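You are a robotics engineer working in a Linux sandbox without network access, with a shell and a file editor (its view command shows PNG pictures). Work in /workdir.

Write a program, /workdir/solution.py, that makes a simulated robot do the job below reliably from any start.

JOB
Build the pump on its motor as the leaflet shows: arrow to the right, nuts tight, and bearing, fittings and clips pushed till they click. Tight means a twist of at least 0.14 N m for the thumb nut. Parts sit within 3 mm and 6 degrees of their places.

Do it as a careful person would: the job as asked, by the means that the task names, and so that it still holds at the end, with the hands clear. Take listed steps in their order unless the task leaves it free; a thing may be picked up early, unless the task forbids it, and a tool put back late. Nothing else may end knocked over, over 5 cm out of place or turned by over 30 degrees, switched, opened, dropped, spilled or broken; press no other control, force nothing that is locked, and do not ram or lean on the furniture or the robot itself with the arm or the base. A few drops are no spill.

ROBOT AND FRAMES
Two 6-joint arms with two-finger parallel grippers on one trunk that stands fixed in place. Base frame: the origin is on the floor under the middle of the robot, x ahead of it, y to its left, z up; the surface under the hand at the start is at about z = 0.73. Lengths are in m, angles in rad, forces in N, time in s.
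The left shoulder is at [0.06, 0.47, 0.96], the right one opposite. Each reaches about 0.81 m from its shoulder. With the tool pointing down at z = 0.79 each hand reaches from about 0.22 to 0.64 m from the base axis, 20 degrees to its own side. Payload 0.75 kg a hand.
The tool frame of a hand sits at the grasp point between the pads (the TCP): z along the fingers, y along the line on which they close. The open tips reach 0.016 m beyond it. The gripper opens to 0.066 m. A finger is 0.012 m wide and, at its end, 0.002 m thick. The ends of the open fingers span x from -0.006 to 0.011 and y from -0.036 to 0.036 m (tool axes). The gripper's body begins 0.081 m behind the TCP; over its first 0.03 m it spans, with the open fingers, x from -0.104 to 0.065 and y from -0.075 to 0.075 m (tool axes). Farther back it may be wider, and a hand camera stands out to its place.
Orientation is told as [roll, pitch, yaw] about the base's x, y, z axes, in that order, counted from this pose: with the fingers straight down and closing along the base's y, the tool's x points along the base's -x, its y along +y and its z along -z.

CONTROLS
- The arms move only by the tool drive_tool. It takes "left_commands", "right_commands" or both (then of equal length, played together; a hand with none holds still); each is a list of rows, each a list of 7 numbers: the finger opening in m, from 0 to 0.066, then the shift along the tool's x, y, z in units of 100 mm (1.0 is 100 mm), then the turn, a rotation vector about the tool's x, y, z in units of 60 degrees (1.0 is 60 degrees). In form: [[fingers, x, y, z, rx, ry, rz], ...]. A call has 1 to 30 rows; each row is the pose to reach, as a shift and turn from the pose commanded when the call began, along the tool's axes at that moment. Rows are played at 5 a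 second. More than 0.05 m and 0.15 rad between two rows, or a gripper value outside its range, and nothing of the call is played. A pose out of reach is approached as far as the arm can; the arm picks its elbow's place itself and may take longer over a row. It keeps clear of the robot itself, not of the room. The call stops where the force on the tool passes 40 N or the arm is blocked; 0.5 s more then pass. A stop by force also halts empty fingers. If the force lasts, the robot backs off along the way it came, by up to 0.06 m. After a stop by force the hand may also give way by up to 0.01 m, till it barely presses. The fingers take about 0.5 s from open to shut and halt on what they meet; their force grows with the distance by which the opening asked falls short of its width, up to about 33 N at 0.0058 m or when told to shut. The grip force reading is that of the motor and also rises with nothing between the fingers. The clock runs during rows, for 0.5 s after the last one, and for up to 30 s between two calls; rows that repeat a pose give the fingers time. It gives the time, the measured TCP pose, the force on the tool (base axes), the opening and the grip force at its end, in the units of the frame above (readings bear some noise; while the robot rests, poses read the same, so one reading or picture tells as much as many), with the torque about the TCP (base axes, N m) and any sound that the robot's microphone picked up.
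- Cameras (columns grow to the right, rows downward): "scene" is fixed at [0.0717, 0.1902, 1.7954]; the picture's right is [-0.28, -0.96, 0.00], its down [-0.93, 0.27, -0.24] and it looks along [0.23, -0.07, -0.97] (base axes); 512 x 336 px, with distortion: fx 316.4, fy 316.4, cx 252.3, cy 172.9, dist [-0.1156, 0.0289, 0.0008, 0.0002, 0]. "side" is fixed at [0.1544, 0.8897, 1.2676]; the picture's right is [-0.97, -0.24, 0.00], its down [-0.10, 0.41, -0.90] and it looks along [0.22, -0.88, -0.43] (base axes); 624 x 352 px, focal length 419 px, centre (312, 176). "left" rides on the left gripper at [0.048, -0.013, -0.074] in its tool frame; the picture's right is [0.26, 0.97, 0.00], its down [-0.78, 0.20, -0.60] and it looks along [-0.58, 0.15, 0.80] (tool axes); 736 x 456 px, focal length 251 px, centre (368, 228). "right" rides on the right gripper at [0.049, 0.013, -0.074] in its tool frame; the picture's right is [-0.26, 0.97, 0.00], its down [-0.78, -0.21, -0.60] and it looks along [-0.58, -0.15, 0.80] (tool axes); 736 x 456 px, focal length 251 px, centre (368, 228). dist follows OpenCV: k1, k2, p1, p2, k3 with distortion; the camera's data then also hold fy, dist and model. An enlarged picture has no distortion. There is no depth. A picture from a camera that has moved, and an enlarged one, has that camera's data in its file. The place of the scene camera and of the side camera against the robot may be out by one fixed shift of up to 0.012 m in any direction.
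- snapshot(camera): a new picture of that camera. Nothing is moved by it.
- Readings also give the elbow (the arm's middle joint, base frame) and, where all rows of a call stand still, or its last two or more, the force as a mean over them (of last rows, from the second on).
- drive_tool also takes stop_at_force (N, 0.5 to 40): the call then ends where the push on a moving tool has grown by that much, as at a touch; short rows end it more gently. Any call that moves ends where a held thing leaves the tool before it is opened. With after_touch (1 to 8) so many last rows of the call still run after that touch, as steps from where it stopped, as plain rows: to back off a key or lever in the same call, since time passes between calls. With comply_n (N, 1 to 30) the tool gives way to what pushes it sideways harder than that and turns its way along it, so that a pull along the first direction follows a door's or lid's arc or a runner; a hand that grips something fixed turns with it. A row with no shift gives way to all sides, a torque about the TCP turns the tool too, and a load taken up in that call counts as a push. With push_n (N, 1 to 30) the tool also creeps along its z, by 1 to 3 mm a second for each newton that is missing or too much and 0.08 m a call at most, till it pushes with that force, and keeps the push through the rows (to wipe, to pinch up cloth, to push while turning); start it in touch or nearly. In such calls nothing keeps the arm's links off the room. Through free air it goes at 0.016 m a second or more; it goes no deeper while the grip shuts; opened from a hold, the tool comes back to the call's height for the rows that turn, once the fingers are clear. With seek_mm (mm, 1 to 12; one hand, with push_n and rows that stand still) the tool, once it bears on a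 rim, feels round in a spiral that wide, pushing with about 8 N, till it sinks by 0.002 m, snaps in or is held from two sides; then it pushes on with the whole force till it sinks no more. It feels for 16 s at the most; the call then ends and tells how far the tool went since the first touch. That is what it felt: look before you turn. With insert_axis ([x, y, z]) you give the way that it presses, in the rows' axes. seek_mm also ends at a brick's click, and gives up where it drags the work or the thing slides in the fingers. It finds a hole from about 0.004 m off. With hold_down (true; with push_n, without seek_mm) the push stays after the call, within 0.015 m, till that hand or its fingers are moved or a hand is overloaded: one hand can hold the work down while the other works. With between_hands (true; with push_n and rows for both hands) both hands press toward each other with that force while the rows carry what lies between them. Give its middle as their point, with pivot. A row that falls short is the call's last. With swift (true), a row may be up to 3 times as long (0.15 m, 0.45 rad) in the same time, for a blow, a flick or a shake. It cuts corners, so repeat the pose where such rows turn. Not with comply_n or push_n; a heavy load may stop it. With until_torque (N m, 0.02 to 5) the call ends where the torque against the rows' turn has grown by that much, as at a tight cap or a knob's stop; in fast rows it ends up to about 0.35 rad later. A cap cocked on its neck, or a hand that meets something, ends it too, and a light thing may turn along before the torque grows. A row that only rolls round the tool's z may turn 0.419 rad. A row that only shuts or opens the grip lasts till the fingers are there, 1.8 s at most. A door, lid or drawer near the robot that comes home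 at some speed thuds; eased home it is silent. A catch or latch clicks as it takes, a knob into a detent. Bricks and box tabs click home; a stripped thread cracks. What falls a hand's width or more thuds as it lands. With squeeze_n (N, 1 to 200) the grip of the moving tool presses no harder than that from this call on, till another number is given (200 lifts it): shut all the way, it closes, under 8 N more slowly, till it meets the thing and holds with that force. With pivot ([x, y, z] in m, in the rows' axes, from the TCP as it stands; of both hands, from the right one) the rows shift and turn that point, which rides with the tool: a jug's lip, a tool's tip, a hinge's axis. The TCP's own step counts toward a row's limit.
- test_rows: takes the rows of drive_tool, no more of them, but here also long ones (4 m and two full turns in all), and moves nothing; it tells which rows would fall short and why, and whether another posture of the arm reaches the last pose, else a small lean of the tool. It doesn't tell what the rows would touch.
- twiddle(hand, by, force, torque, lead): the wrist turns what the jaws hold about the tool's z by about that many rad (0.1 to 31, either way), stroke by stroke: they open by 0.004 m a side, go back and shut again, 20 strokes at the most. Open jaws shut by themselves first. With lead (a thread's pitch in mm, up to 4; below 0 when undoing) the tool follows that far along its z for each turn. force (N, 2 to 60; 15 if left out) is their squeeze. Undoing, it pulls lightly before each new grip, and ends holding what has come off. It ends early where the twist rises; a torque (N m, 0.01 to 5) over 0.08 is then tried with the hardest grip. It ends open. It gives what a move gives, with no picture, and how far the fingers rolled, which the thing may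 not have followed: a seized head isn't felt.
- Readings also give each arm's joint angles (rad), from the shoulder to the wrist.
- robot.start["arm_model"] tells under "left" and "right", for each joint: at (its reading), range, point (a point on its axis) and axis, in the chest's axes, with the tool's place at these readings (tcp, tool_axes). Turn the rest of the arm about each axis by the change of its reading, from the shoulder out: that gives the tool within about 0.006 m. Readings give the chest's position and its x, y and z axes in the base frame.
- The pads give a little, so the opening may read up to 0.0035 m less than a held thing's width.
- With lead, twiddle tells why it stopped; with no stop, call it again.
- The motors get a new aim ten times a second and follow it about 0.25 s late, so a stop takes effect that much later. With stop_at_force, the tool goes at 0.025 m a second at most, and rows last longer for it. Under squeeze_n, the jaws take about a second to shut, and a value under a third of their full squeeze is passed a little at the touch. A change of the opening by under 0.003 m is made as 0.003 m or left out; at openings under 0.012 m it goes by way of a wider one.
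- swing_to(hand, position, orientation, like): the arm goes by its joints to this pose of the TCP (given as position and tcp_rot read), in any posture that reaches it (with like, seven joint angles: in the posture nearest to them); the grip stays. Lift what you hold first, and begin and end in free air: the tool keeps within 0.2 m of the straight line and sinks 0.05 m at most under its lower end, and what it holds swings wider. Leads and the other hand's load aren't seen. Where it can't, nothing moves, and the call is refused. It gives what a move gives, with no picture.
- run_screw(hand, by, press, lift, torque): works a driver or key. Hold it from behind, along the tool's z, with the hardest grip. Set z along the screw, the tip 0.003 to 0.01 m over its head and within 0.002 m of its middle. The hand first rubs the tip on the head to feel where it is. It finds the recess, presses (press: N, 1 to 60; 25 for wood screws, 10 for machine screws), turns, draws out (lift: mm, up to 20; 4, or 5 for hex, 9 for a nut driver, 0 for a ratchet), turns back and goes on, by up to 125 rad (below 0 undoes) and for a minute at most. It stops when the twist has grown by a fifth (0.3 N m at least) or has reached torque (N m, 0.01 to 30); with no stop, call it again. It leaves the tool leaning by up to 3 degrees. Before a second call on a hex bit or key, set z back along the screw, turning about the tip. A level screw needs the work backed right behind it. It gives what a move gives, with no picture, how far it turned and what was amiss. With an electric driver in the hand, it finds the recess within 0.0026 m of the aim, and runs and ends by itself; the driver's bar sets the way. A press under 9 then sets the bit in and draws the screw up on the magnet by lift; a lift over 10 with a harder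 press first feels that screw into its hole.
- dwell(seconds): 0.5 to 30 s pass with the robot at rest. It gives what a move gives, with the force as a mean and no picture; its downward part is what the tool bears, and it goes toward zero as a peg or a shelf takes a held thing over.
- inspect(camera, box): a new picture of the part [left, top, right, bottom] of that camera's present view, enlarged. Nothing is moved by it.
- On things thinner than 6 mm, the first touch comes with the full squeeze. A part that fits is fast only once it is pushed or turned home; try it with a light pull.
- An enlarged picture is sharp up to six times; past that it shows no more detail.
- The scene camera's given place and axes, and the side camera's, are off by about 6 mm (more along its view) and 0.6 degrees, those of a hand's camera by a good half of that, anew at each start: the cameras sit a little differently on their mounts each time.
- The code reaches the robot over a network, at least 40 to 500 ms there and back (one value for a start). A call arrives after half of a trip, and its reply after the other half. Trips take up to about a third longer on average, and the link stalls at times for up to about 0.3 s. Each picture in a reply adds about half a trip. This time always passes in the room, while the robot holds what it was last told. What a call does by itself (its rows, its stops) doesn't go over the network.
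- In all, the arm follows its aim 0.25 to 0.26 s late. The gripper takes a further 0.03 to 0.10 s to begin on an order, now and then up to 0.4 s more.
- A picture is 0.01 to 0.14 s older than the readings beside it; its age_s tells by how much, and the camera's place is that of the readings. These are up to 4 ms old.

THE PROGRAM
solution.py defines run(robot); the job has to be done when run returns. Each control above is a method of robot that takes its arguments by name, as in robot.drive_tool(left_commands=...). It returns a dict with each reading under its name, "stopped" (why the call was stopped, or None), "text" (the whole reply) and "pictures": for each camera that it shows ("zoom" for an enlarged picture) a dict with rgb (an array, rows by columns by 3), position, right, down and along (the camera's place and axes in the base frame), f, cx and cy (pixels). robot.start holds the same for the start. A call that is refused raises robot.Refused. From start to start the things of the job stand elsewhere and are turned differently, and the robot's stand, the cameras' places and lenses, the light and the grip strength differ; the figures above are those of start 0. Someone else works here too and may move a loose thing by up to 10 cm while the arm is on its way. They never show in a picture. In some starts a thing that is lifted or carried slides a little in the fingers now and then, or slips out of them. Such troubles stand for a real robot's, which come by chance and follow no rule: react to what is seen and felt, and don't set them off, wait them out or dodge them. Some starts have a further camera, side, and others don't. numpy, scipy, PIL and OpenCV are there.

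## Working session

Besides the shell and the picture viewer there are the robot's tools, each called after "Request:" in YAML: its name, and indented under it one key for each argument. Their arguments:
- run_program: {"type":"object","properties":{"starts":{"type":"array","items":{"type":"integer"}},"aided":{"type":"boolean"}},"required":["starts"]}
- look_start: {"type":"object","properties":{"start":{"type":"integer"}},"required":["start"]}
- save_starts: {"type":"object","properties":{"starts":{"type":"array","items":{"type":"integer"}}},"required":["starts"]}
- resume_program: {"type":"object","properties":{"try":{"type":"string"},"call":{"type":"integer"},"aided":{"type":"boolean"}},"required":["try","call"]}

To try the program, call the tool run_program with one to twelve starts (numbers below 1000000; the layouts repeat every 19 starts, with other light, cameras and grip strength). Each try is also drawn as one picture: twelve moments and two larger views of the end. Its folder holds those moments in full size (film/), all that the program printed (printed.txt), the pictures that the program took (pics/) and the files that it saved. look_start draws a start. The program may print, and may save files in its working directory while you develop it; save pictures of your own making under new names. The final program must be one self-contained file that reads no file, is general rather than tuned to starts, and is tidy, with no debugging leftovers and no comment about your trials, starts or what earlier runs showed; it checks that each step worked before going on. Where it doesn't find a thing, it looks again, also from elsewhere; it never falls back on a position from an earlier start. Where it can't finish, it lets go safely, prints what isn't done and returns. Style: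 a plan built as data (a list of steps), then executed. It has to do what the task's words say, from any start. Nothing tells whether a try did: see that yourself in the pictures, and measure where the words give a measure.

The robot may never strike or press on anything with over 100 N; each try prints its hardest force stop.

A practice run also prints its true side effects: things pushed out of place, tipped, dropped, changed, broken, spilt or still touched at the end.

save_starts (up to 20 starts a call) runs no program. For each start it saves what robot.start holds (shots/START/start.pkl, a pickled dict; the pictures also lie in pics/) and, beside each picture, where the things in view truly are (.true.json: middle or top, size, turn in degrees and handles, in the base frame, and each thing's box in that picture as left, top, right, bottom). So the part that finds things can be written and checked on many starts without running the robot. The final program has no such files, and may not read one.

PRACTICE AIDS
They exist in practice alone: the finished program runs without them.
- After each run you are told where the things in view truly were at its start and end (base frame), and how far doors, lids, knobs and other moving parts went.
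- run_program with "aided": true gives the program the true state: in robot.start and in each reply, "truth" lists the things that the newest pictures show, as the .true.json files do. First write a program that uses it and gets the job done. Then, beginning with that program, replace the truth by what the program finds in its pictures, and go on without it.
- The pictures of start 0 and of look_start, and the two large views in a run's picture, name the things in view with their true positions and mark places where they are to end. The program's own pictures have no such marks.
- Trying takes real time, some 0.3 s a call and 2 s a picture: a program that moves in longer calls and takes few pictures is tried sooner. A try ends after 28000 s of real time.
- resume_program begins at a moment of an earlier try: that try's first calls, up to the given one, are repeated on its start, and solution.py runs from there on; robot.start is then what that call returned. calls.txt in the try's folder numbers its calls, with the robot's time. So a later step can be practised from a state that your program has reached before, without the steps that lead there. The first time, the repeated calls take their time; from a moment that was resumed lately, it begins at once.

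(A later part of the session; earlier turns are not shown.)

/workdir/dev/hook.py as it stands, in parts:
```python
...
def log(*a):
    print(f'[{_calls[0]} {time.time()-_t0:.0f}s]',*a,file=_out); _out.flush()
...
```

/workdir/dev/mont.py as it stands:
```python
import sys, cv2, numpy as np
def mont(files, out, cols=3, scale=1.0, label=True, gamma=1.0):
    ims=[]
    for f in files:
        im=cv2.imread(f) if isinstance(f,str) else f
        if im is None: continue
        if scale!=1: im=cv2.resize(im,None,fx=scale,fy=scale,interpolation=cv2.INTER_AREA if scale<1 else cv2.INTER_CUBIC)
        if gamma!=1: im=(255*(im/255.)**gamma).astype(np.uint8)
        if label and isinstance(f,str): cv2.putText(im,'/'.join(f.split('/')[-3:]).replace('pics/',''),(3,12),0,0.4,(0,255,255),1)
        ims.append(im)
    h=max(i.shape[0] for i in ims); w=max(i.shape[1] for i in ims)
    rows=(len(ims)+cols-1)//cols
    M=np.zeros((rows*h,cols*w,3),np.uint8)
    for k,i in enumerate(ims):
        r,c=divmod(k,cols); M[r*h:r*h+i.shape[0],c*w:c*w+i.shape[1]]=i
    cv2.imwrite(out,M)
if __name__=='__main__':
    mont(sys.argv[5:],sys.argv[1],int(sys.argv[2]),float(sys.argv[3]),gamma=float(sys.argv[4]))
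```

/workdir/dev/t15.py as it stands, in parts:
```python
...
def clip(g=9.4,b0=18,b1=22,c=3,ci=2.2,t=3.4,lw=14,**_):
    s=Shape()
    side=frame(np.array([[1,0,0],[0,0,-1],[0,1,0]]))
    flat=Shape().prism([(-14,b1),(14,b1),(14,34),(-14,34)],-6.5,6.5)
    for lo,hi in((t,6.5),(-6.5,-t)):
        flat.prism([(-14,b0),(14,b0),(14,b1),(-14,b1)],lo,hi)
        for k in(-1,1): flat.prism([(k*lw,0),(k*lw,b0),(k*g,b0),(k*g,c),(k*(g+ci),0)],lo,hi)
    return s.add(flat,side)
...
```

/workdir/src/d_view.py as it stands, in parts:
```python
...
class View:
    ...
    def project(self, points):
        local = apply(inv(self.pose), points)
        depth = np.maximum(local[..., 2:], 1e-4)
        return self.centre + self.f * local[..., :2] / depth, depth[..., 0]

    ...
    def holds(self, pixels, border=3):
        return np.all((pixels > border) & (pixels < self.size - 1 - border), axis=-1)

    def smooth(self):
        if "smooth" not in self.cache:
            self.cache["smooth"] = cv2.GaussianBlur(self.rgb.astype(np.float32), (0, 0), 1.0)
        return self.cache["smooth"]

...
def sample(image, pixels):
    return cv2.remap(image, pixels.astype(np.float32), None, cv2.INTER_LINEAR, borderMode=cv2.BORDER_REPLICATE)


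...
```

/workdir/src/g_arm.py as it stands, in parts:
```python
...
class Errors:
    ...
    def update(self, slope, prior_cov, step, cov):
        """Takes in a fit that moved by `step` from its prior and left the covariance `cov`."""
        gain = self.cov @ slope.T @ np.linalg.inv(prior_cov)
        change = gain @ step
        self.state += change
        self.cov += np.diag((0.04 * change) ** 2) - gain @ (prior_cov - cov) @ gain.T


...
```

```bash
cd /workdir; cat runs/013*/out.txt
```

```text
[4 5s] fingers 1 s=0.76 z=1.2 n=246 [-1.33  0.63 -2.76]
[9 11s] fingers 2 s=0.73 z=1.2 n=276 [0.41 0.04 1.1 ]
[12 15s] spot 3 s=0.73 z=0.8 n=196 [452.61 -11.89 732.75]
[14 19s] sight 4 s=0.75 z=1.2 n=690 [453.51  -9.23 735.79]
[14 19s]     [0.38 0.07 1.  ] [-10.27 -15.04   5.09  -2.7    2.1    2.24] [ 0.06  0.21  0.15 -2.59  0.42 -1.8 ] [11.17 17.7   0.7   0.    0.01  0.32]
[16 22s] sight 5 s=0.80 z=0.6 n=668 [463.3    5.29 730.84]
[16 22s]     [0.39 0.01 0.96] [-0.82 -0.43  0.26 -0.06  0.14 -0.02] [ 0.08  0.25  0.16 -2.71  0.41 -1.69] [11.5  17.61  0.57 -0.    0.01  0.43]
[18 25s] sight 6 s=0.73 z=1.6 n=761 [463.55   7.49 730.59]
[18 25s]     [0.45 0.06 0.96] [ 0.45  2.02 -0.47  0.19  0.11  0.38] [ 0.18  0.25  0.05 -2.56  0.53 -1.91] [10.49 17.36  1.06  0.02  0.    0.3 ]
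[20 28s] sight 7 s=0.75 z=1.5 n=843 [461.68   6.75 730.71]
[20 28s]     [0.38 0.07 0.92] [-0.5   1.43 -1.12  0.13  0.09  0.03] [ 0.24  0.2  -0.11 -2.55  0.74 -1.9 ] [ 9.56 17.22  1.83  0.04  0.02  0.23]
[22 32s] sight 8 s=0.79 z=0.7 n=690 [462.36   4.57 732.19]
[22 32s]     [0.39 0.02 0.97] [ 0.25 -0.86  0.51 -0.18 -0.01 -0.09] [ 0.25  0.22 -0.1  -2.56  0.77 -1.83] [ 9.5  17.33  1.68  0.03  0.02  0.3 ]
[24 35s] sight 9 s=0.77 z=0.7 n=825 [462.1    5.97 731.41]
[24 35s]     [0.41 0.04 0.94] [-0.1   0.53 -0.32 -0.    0.09 -0.02] [ 0.26  0.21 -0.11 -2.57  0.77 -1.8 ] [ 9.59 17.34  1.72  0.03  0.02  0.32]
[44 62s] sight 10 s=0.68 z=1.7 n=691 [458.59   5.26 734.17]
[44 62s]     [ 0.39 -0.08  1.  ] [ 0.15  3.37  2.51  0.03 -0.65  2.85] [ 0.54  0.14 -0.02 -1.25  0.26  4.01] [ 5.83 13.78  1.66  0.04  0.03 -0.03]
[46 64s] sight 11 s=0.76 z=1.3 n=611 [456.5    1.08 730.67]
[46 64s]     [ 0.4  -0.01  0.95] [-0.85  0.28 -0.99 -0.    0.05  0.21] [ 0.52  0.06  0.01 -1.36  0.36  4.17] [ 4.74 12.68  1.66  0.03  0.03 -0.11]
[48 68s] sight 12 s=0.76 z=1.3 n=759 [456.8   -0.1  731.77]
[48 68s]     [ 0.45 -0.06  0.95] [-0.61 -0.67 -0.01 -0.25  0.02 -0.03] [ 0.47  0.09 -0.03 -1.21  0.41  4.03] [ 4.8  12.46  1.78  0.    0.01 -0.1 ]
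[50 70s] sight 13 s=0.75 z=1.1 n=846 [457.01   0.77 732.25]
[50 70s]     [ 0.39 -0.07  0.92] [-0.43  0.32  0.31  0.04  0.08  0.02] [ 0.43  0.1  -0.07 -1.16  0.45  3.88] [ 4.82 12.34  1.94 -0.01  0.02  0.02]
[52 74s] sight 14 s=0.70 z=0.6 n=719 [457.67  -0.4  731.91]
[52 74s]     [ 0.4  -0.02  0.96] [ 0.4  -0.63 -0.02 -0.06 -0.06  0.03] [ 0.42  0.09 -0.05 -1.14  0.41  3.88] [ 4.66 12.12  1.94 -0.01  0.02  0.02]
[54 77s] sight 15 s=0.71 z=0.7 n=826 [456.9    0.09 732.26]
[54 77s]     [ 0.42 -0.04  0.93] [-0.39 -0.14  0.29 -0.04  0.01  0.02] [ 0.41  0.1  -0.05 -1.14  0.41  3.87] [ 4.68 12.12  1.97 -0.01  0.02  0.02]
[4 5s] fingers 1 s=0.78 z=2.1 n=307 [-2.96 -2.75  7.3 ]
[9 10s] fingers 2 s=0.73 z=1.1 n=235 [ 2.04  0.25 -4.09]
[12 14s] spot 3 s=0.72 z=0.7 n=225 [414.17 190.13 727.13]
[14 17s] sight 4 s=0.76 z=0.8 n=707 [414.02 192.06 737.93]
[14 17s]     [0.33 0.25 0.99] [ 8.1  -6.82  7.11 -0.98 -1.02  0.18] [ 0.01  0.15  0.18 -0.03  1.09 -0.18] [-8.25  8.75  0.82  0.01  0.01  0.1 ]
[16 20s] sight 5 s=0.82 z=0.7 n=655 [405.84 196.71 730.95]
[16 20s]     [0.35 0.19 0.95] [ 1.67 -1.27  0.05 -0.24 -0.24  0.36] [-0.05  0.06  0.17  0.38  1.34 -0.96] [-9.99  7.85  0.9   0.01  0.02 -0.43]
[18 23s] sight 6 s=0.78 z=1.5 n=811 [404.68 198.79 731.6 ]
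[18 23s]     [0.39 0.25 0.95] [ 0.23  0.45  0.12  0.03 -0.03  0.23] [-0.03  0.1   0.02  0.37  1.52 -0.98] [-9.72  8.2   1.48  0.05 -0.   -0.35]
[20 25s] sight 7 s=0.79 z=3.8 n=868 [408.02 202.46 732.85]
[20 25s]     [0.34 0.25 0.91] [ 2.23  1.42  0.75  0.05 -0.22 -0.18] [-0.08  0.02 -0.03  0.16  1.7  -0.52] [-8.39 10.92  2.1   0.13 -0.04  0.12]
[22 28s] sight 8 s=0.81 z=1.8 n=782 [405.49 199.1  732.4 ]
[22 28s]     [0.39 0.17 0.96] [ 0.38 -1.37  0.31 -0.16 -0.26 -0.05] [-0.06 -0.01  0.03  0.23  1.73 -0.58] [-9.05 10.33  2.09  0.15 -0.07  0.09]
[24 32s] sight 9 s=0.78 z=1.1 n=851 [404.81 199.61 732.41]
[24 32s]     [0.37 0.22 0.93] [-0.09 -0.66  0.35  0.03  0.    0.03] [-0.04 -0.01  0.04  0.23  1.71 -0.61] [-9.27 10.13  2.06  0.15 -0.07  0.04]
[44 54s] sight 10 s=0.70 z=1.6 n=672 [407.57 186.95 721.93]
[44 54s]     [0.34 0.09 1.  ] [ -1.88 -18.99 -10.14  -2.08   1.22  -0.53] [ 0.62 -0.1  -0.03 -0.21 -2.2   0.12] [-4.72 15.81  2.07  0.15 -0.07  1.  ]
[46 57s] sight 11 s=0.71 z=0.7 n=590 [409.06 205.88 731.61]
[46 57s]     [0.3  0.09 0.96] [-0.19  0.16 -0.48 -0.02  0.21  0.11] [ 0.73 -0.1  -0.04 -0.4  -2.1   0.35] [-4.92 15.59  2.09  0.14 -0.07  0.94]
[48 60s] sight 12 s=0.76 z=0.8 n=761 [409.49 205.1  732.44]
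[48 60s]     [0.37 0.06 0.96] [-0.05 -0.87  0.19 -0.08  0.11 -0.11] [ 0.73 -0.08 -0.06 -0.36 -2.17  0.25] [-4.63 15.84  2.25  0.13 -0.07  1.  ]
[50 63s] sight 13 s=0.75 z=1.4 n=859 [410.62 204.32 732.46]
[50 63s]     [0.35 0.1  0.92] [ 1.64 -1.18 -0.08 -0.14 -0.16  0.09] [ 0.84 -0.1  -0.15 -0.44 -2.03  0.56] [-5.19 15.37  2.55  0.11 -0.08  0.8 ]
[52 65s] sight 14 s=0.74 z=0.5 n=708 [409.19 205.48 732.29]
[52 65s]     [0.29 0.03 0.97] [ 0.05 -0.14 -0.33 -0.08 -0.04 -0.01] [ 0.84 -0.11 -0.17 -0.44 -2.03  0.52] [-5.03 15.49  2.62  0.1  -0.08  0.85]
[54 69s] sight 15 s=0.72 z=0.8 n=781 [408.76 206.64 732.96]
[54 69s]     [0.35 0.11 0.94] [-0.42  0.94  0.34  0.08  0.03  0.03] [ 0.83 -0.09 -0.2  -0.45 -2.01  0.52] [-4.99 15.56  2.61  0.11 -0.08  0.85]
```

```bash
cd /workdir/dev; cat >> env.py <<'E'
def note(*a): pass
def unpack(p):
    v=object.__new__(View); v.__dict__.update(rgb=cv2.imdecode(p[0],1),f=p[1],centre=p[2],pose=p[3],size=np.array([736,456]),cache={}); return v
E
cat > t20.py <<'E'
from env import *
views,M,state=pickle.load(open(sys.argv[1]+'/views.pkl','rb'))
xs=np.arange(.80,.1,-.002); ys=np.arange(.7,-.7,-.002)
G=np.stack([*np.meshgrid(xs,ys,indexing='ij'),np.full((len(xs),len(ys)),.737)],-1)
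ims=[]
for k in range(2,12,3):
    v=unpack(views[k][0]); px,d=v.project(G); im=sample(v.rgb,px); im[~v.holds(px)]=0; ims+= [v.rgb[:,:,::-1],np.ascontiguousarray(im[:,:,::-1])]
mont(ims,'m.png',4,.65,gamma=.8)
E
python3 t20.py ../runs/013_start14
```

```text
(no output)
```

View /workdir/dev/m.png

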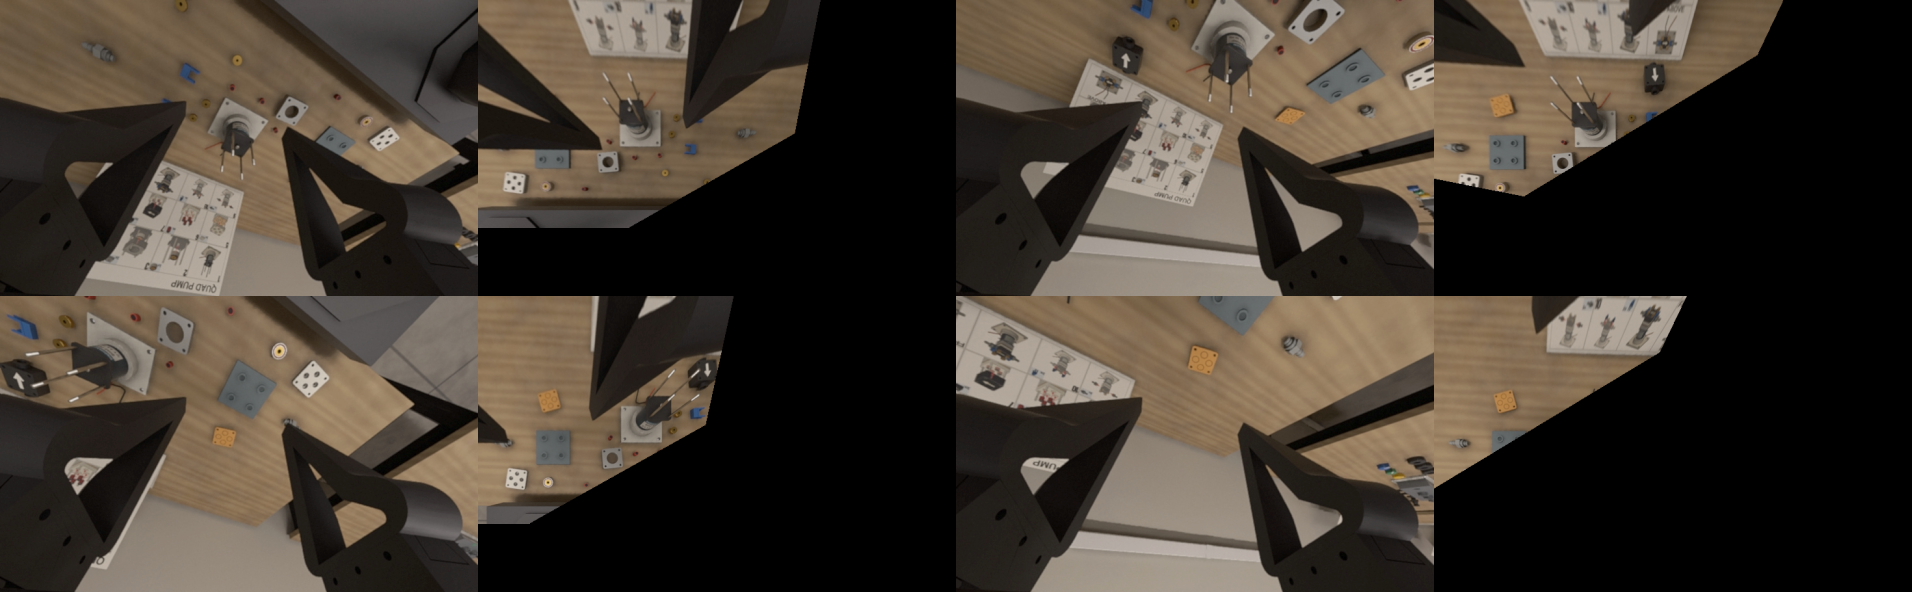

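```bash
cd /workdir/dev; cat > t21.py <<'E'
from env import *
xs=np.arange(.72,.16,-.001); ys=np.arange(.68,-.68,-.001)
G=np.stack([*np.meshgrid(xs,ys,indexing='ij'),np.full((len(xs),len(ys)),.738)],-1)
ims=[]
for s,k in((0,2),(14,8),(0,14)):
    views,M,state=pickle.load(open(f'../runs/013_start{s}/views.pkl','rb'))
    v=unpack(views[k][0]); px,d=v.project(G); im=sample(v.smooth()*0+v.rgb,px); ok=v.holds(px)
    L=np.log(im+6); f=np.dstack([L[...,1],L[...,0]-L[...,1],L[...,2]-L[...,1]]); wood=ok&(f[...,2]<-.18)&(f[...,1]>.08)
    print(np.median(f[wood],0),np.quantile(f[wood],[.02,.98],axis=0)); f-=np.median(f[wood],0); f[~ok]=0
    sl=np.s_[150:,:900] if k<12 else np.s_[150:,460:]
    ims+=[np.ascontiguousarray(im[sl][:,:,::-1].astype(np.uint8)),np.clip(128+np.dstack([f[...,2]*250,f[...,0]*60,f[...,1]*350]),0,255).astype(np.uint8)[sl]]
mont(ims,'m.png',2,1)
E
python3 t21.py
```

```text
[ 4.497  0.194 -0.325] [[ 2.939  0.106 -0.522]
 [ 4.754  0.307 -0.188]]
[ 4.555  0.221 -0.311] [[ 3.178  0.139 -0.501]
 [ 4.799  0.332 -0.192]]
[ 4.511  0.209 -0.326] [[ 2.894  0.121 -0.397]
 [ 4.822  0.251 -0.197]]
```

View /workdir/dev/m.png

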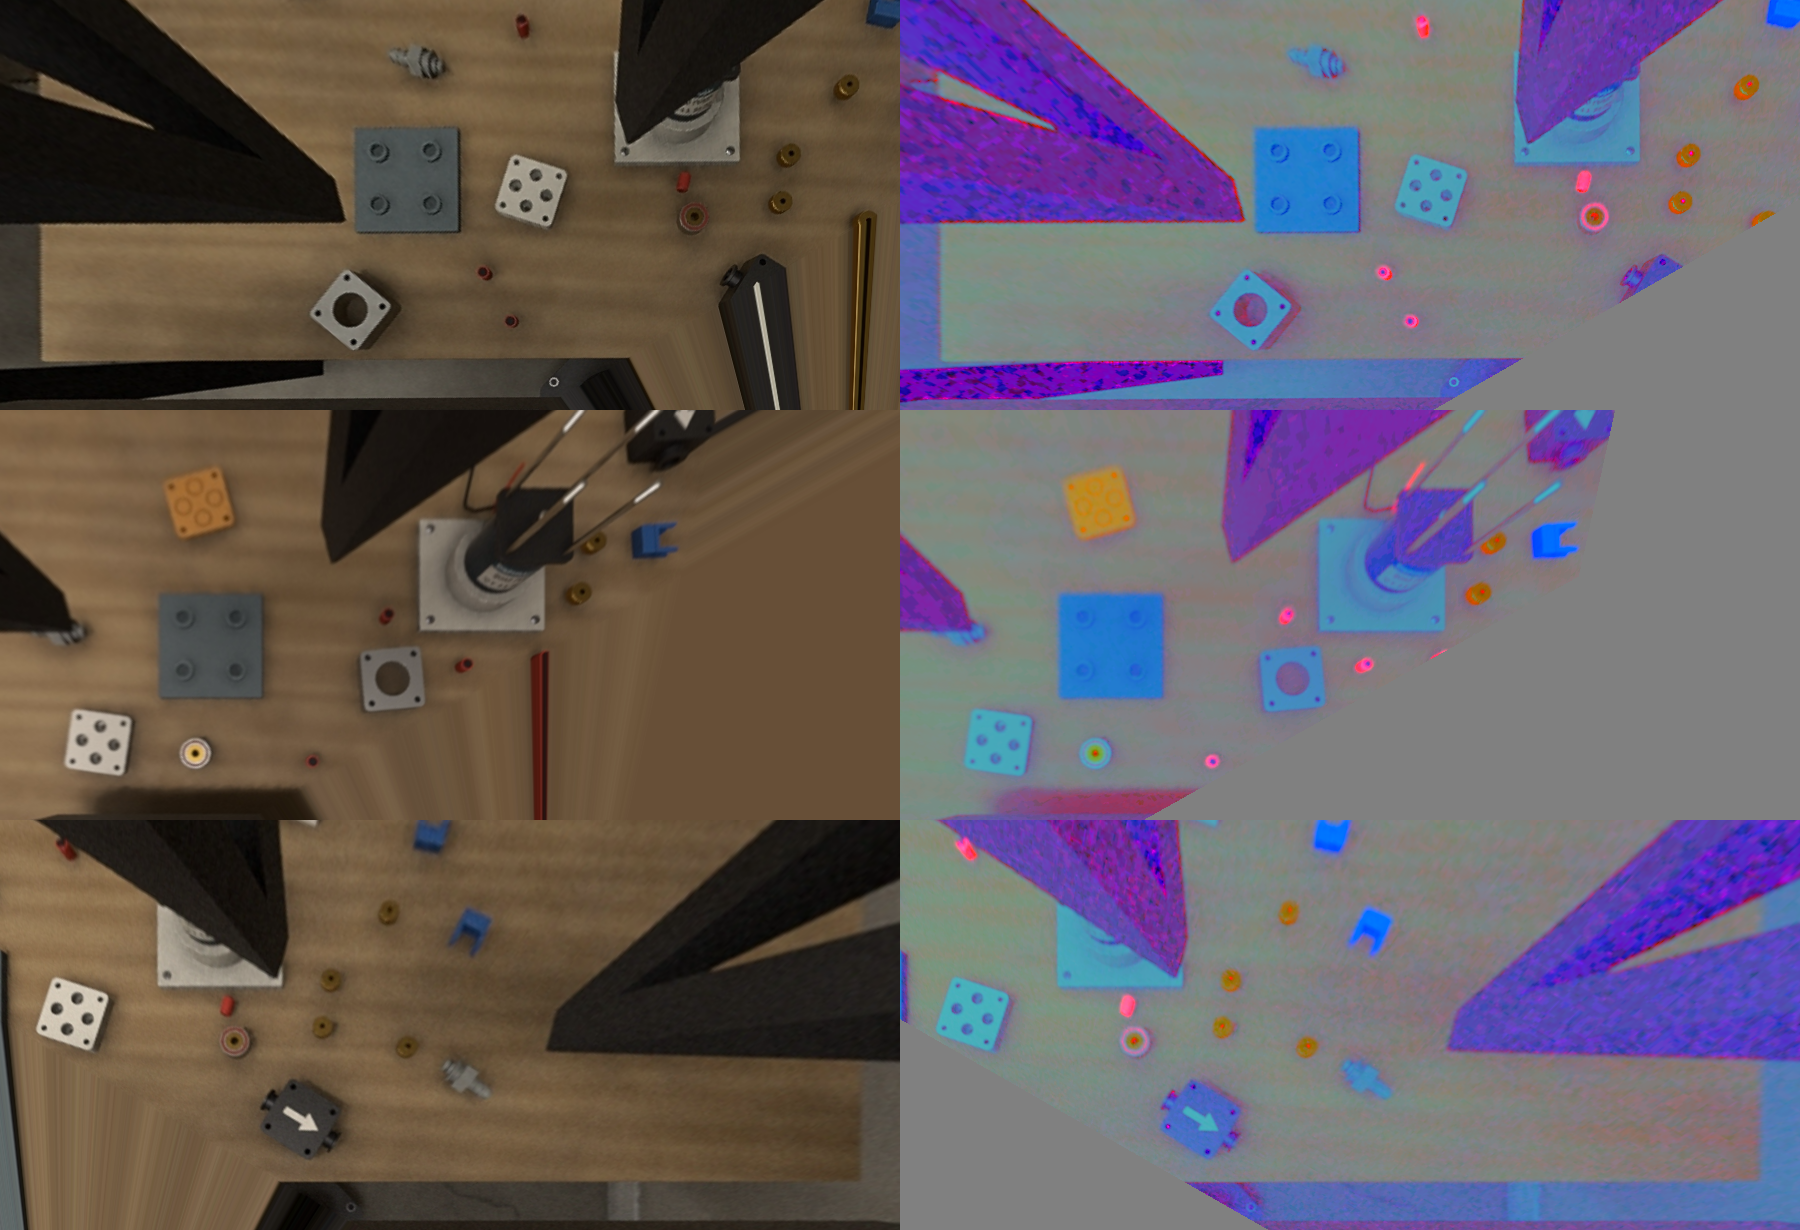

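```bash
cd /workdir && ls . src dev runs && wc -l src/*.py && cat src/a_head.py src/b_geom.py src/c_shape.py
```

```text
.:
__pycache__
dev
pics
runs
shots
solution.py
src
start0

dev:
__pycache__
base0.py
build.sh
cal0.pkl
cal3.pkl
env.py
finger.pkl
hook.py
m.png
m2.png
mont.py
motors.pkl
side.pkl
t1.py
t10.py
t11.py
t12.py
t13.py
t14.py
t15.py
t16.py
t17.py
t18.py
t19.py
t2.py
t20.py
t21.py
t3.py
t4.py
t5.py
t6.py
t7.py
t8.py
t9.py
x_survey.py

runs:
002_start0
003_start0
004_start0
005_start0
006_start0
006_start3
007_start3
008_start3
009_start3
010_start0
011_start1
011_start22
012_start1
013_start0
013_start14

src:
a_head.py
b_geom.py
c_shape.py
d_view.py
e_models.py
f_kin.py
g_arm.py
h_sight.py
   21 src/a_head.py
   92 src/b_geom.py
  144 src/c_shape.py
  192 src/d_view.py
   96 src/e_models.py
   64 src/f_kin.py
  194 src/g_arm.py
   74 src/h_sight.py
  877 total
"""Builds the quad pump on its motor.

The arms' readings are too rough for the fits of the job, so every grasp and every joint is
steered by sight: edge models of the parts are fitted to the hand cameras' pictures.
"""
import itertools

import cv2
import numpy as np
from scipy.spatial import ConvexHull
from scipy.spatial.transform import Rotation

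MM = 0.001
DEG = np.pi / 180
X, Y, Z = np.eye(3)
HANDS = ("left", "right")
TABLE = 0.73


class Setback(Exception):
    """Something didn't go as meant; the step may be tried again."""
# ---------------------------------------------------------------- frames


def unit(v):
    v = np.asarray(v, float)
    return v / np.maximum(np.linalg.norm(v, axis=-1, keepdims=True), 1e-12)


def norm(v):
    return float(np.linalg.norm(v))


def wrap(angle):
    return (angle + np.pi) % (2 * np.pi) - np.pi


def rot(vector):
    return cv2.Rodrigues(np.asarray(vector, float))[0]


def rotvec(matrix):
    return Rotation.from_matrix(matrix[:3, :3]).as_rotvec()


def frame(rotation=None, origin=(0, 0, 0)):
    pose = np.eye(4)
    if rotation is not None:
        pose[:3, :3] = rotation[:3, :3]
    pose[:3, 3] = origin
    return pose


def shift(x=0.0, y=0.0, z=0.0):
    return frame(None, (x, y, z))


def turn(vector):
    return frame(rot(vector))


def inv(pose):
    return frame(pose[:3, :3].T, -pose[:3, :3].T @ pose[:3, 3])


def apply(pose, points):
    return np.asarray(points, float) @ pose[:3, :3].T + pose[:3, 3]


def moved(pose, step):
    """The pose shifted by step[:3] and turned about its origin by step[3:], in the outer axes."""
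    step = np.concatenate([step, np.zeros(6 - len(step))])
    return frame(rot(step[3:]) @ pose[:3, :3], pose[:3, 3] + step[:3])


def gap(pose, start):
    """The step that moves start to pose."""
    return np.concatenate([pose[:3, 3] - start[:3, 3], rotvec(pose[:3, :3] @ start[:3, :3].T)])


def blend(start, end, share):
    return moved(start, share * gap(end, start))


def align(a, b):
    """The smallest turn that takes direction a to direction b."""
    axis = np.cross(a, b)
    if norm(axis) < 1e-9 and np.dot(a, b) < 0:
        return rot(np.pi * unit(np.cross(a, X if abs(a[0]) < 0.9 * norm(a) else Y)))
    return rot(unit(axis) * np.arctan2(norm(axis), np.dot(a, b)))


def angle_between(a, b):
    return float(np.arctan2(norm(np.cross(a, b)), np.dot(a, b)))


def heading(v):
    return float(np.arctan2(v[1], v[0]))


def cross_matrix(v):
    return np.array([[0, -v[2], v[1]], [v[2], 0, -v[0]], [-v[1], v[0], 0]])


def spread(shifts, turns, axes=None, lever=None):
    """Covariance of a step, from deviations along the given axes; the turns act through a lever."""
    sigma = np.concatenate([np.broadcast_to(shifts, 3), np.broadcast_to(turns, 3)])
    root = np.diag(sigma)
    if axes is not None:
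        root = np.kron(np.eye(2), axes[:3, :3]) @ root
    if lever is not None:
        root[:3] -= cross_matrix(lever) @ root[3:]
    return root @ root.T
# ---------------------------------------------------------------- edge models


def circle(radius, count, centre=(0, 0), phase=0.0):
    angle = phase + np.arange(count) * 2 * np.pi / count
    return np.column_stack([np.cos(angle), np.sin(angle)]) * radius + centre


def corners(half):
    return [(half, half), (-half, half), (-half, -half), (half, -half)]


class Shape:
    """Sharp edges, round outlines and convex solids of a thing. Built in mm, kept in m."""

    def __init__(self):
        self.points, self.tangents = np.zeros((0, 3)), np.zeros((0, 3))
        self.cones, self.balls, self.solids, self.hulls = [], [], [], []

    def edge(self, points, tangents):
        self.points = np.vstack([self.points, np.asarray(points) * MM])
        self.tangents = np.vstack([self.tangents, unit(tangents)])
        return self

    def line(self, a, b):
        a, b = np.asarray(a, float), np.asarray(b, float)
        count = max(2, int(norm(b - a) / 0.9 + 0.37))
        share = (np.arange(count)[:, None] + 1) / (count + 1)
        return self.edge(a + share * (b - a), np.tile(b - a, (count, 1)))

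    def loop(self, polygon, z):
        for a, b in zip(polygon, [*polygon[1:], polygon[0]]):
            self.line((*a, z), (*b, z))
        return self

    def ring(self, radius, z, centre=(0, 0), keep=None):
        rim = circle(1.0, max(16, 4 * int(radius * 1.8 + 0.37)), phase=0.05)
        rim = rim if keep is None else rim[keep(rim)]
        return self.edge(np.column_stack([rim * radius + centre, np.full(len(rim), z)]),
                         np.column_stack([-rim[:, 1], rim[:, 0], np.zeros(len(rim))]))

    def solid(self, points):
        points = np.asarray(points, float) * MM
        planes = ConvexHull(points).equations
        self.solids.append(planes[np.unique(planes.round(5), axis=0, return_index=True)[1]])
        self.hulls.append(points)
        return self

    def block(self, polygon, low, high):
        return self.solid([(*p, z) for p in polygon for z in (low, high)])

    def prism(self, polygon, low, high):
        for p in polygon:
            self.line((*p, low), (*p, high))
        return self.loop(polygon, low).loop(polygon, high).block(polygon, low, high)

    def flank(self, r0, z0, r1, z1, centre=(0, 0)):
        self.cones.append((shift(*np.multiply((*centre, z0), MM)), r0 * MM, r1 * MM, (z1 - z0) * MM))
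        return self

    def drum(self, r0, z0, r1, z1, centre=(0, 0), rims=(True, True)):
        ends = ((r0, z0), (r1, z1))
        for (r, z), drawn in zip(ends, rims):
            if drawn:
                self.ring(r, z, centre)
        sides = 12 if r0 < 3 else 24
        self.solid([(*p, z) for r, z in ends for p in circle(r, sides, centre)])
        return self.flank(r0, z0, r1, z1, centre)

    def ball(self, radius, centre):
        self.balls.append((np.multiply(centre, MM), radius * MM))
        return self

    def slab(self, half, radius, low, high, rims=(True, True)):
        """A square plate with round corners."""
        inner = half - radius
        for z in itertools.compress((low, high), rims):
            for s in (-half, half):
                self.line((-inner, s, z), (inner, s, z)).line((s, -inner, z), (s, inner, z))
            for c in corners(inner):
                self.ring(radius, z, c, lambda rim: np.all(rim * c > 0, axis=1))
        for c in corners(inner):
            self.flank(radius, low, radius, high, c)
        return self.block([p for c in corners(inner) for p in circle(radius, 12, c)], low, high)

    def add(self, other, pose=np.eye(4), edges=True):
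        if edges:
            self.points = np.vstack([self.points, apply(pose, other.points)])
            self.tangents = np.vstack([self.tangents, other.tangents @ pose[:3, :3].T])
            self.cones += [(pose @ cone[0], *cone[1:]) for cone in other.cones]
            self.balls += [(apply(pose, centre), radius) for centre, radius in other.balls]
        self.solids += [planes @ inv(pose) for planes in other.solids]
        self.hulls += [apply(pose, hull) for hull in other.hulls]
        return self

    def outline(self, eye):
        """Points and tangents of the edges and of the round outlines as they lie for this eye."""
        points, tangents = [self.points], [self.tangents]
        for pose, r0, r1, length in self.cones:
            local = apply(inv(pose), eye)
            cosine = (r0 - (r0 - r1) / length * local[2]) / max(norm(local[:2]), 1e-9)
            count = max(1, int(length / 0.9 / MM + 0.37))
            share = (np.arange(count)[:, None] + 0.5) / count
            for side in (-1, 1):
                angle = heading(local) + side * np.arccos(np.clip(cosine, -1, 1))
                out = np.array([np.cos(angle), np.sin(angle), 0]) * (abs(cosine) < 0.95)
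                along = (r1 - r0) * out + length * Z
                points.append(apply(pose, r0 * out + share * along))
                tangents.append(np.tile(pose[:3, :3] @ unit(along), (count, 1)))
        for centre, radius in self.balls:
            axes, rim = align(Z, eye - centre)[:, :2], circle(1.0, 20)
            points.append(centre + radius * rim @ axes.T)
            tangents.append(rim[:, ::-1] * (-1, 1) @ axes.T)
        return np.vstack(points), np.vstack(tangents)

    def hides(self, points, eye, grown):
        """Which of the points lie behind or in a solid that is grown by so much."""
        hidden = np.zeros(len(points), bool)
        rays = eye - points
        for planes, hull in zip(self.solids, self.hulls):
            centre = hull.mean(axis=0)
            size = np.linalg.norm(hull - centre, axis=1).max() + 2 * abs(grown)
            near = np.flatnonzero(~hidden & (np.linalg.norm(np.cross(centre - points, unit(rays)), axis=1) < size))
            rate = rays[near] @ planes[:, :3].T + 1e-12
            meet = (grown - planes[:, 3] - points[near] @ planes[:, :3].T) / rate
            enter = np.where(rate < 0, meet, 0).max(axis=1, initial=0)
            leave = np.where(rate > 0, meet, 1).min(axis=1, initial=1)
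            hidden[near] = enter < leave
        return hidden

    def clearance(self, points):
        """About how far the nearest of the points is from the solids."""
        return min(float((p[:, :3] @ points.T + p[:, 3:]).max(axis=0).min(initial=1)) for p in self.solids)

    def cloud(self, spacing):
        """Points spread over the solids' faces, corners first."""
        points = list(self.hulls)
        for hull in self.hulls:
            for triangle in hull[ConvexHull(hull).simplices]:
                count = int(np.ptp(triangle, axis=0).max() / spacing * 1.5) + 1
                a, b = np.triu_indices(count + 1)
                points.append(np.column_stack([a, b - a, count - b]) @ triangle / count)
        points = np.vstack(points)
        return points[np.unique(np.floor(points / spacing) @ (1, 2 ** 12, 2 ** 24), return_index=True)[1]]
```

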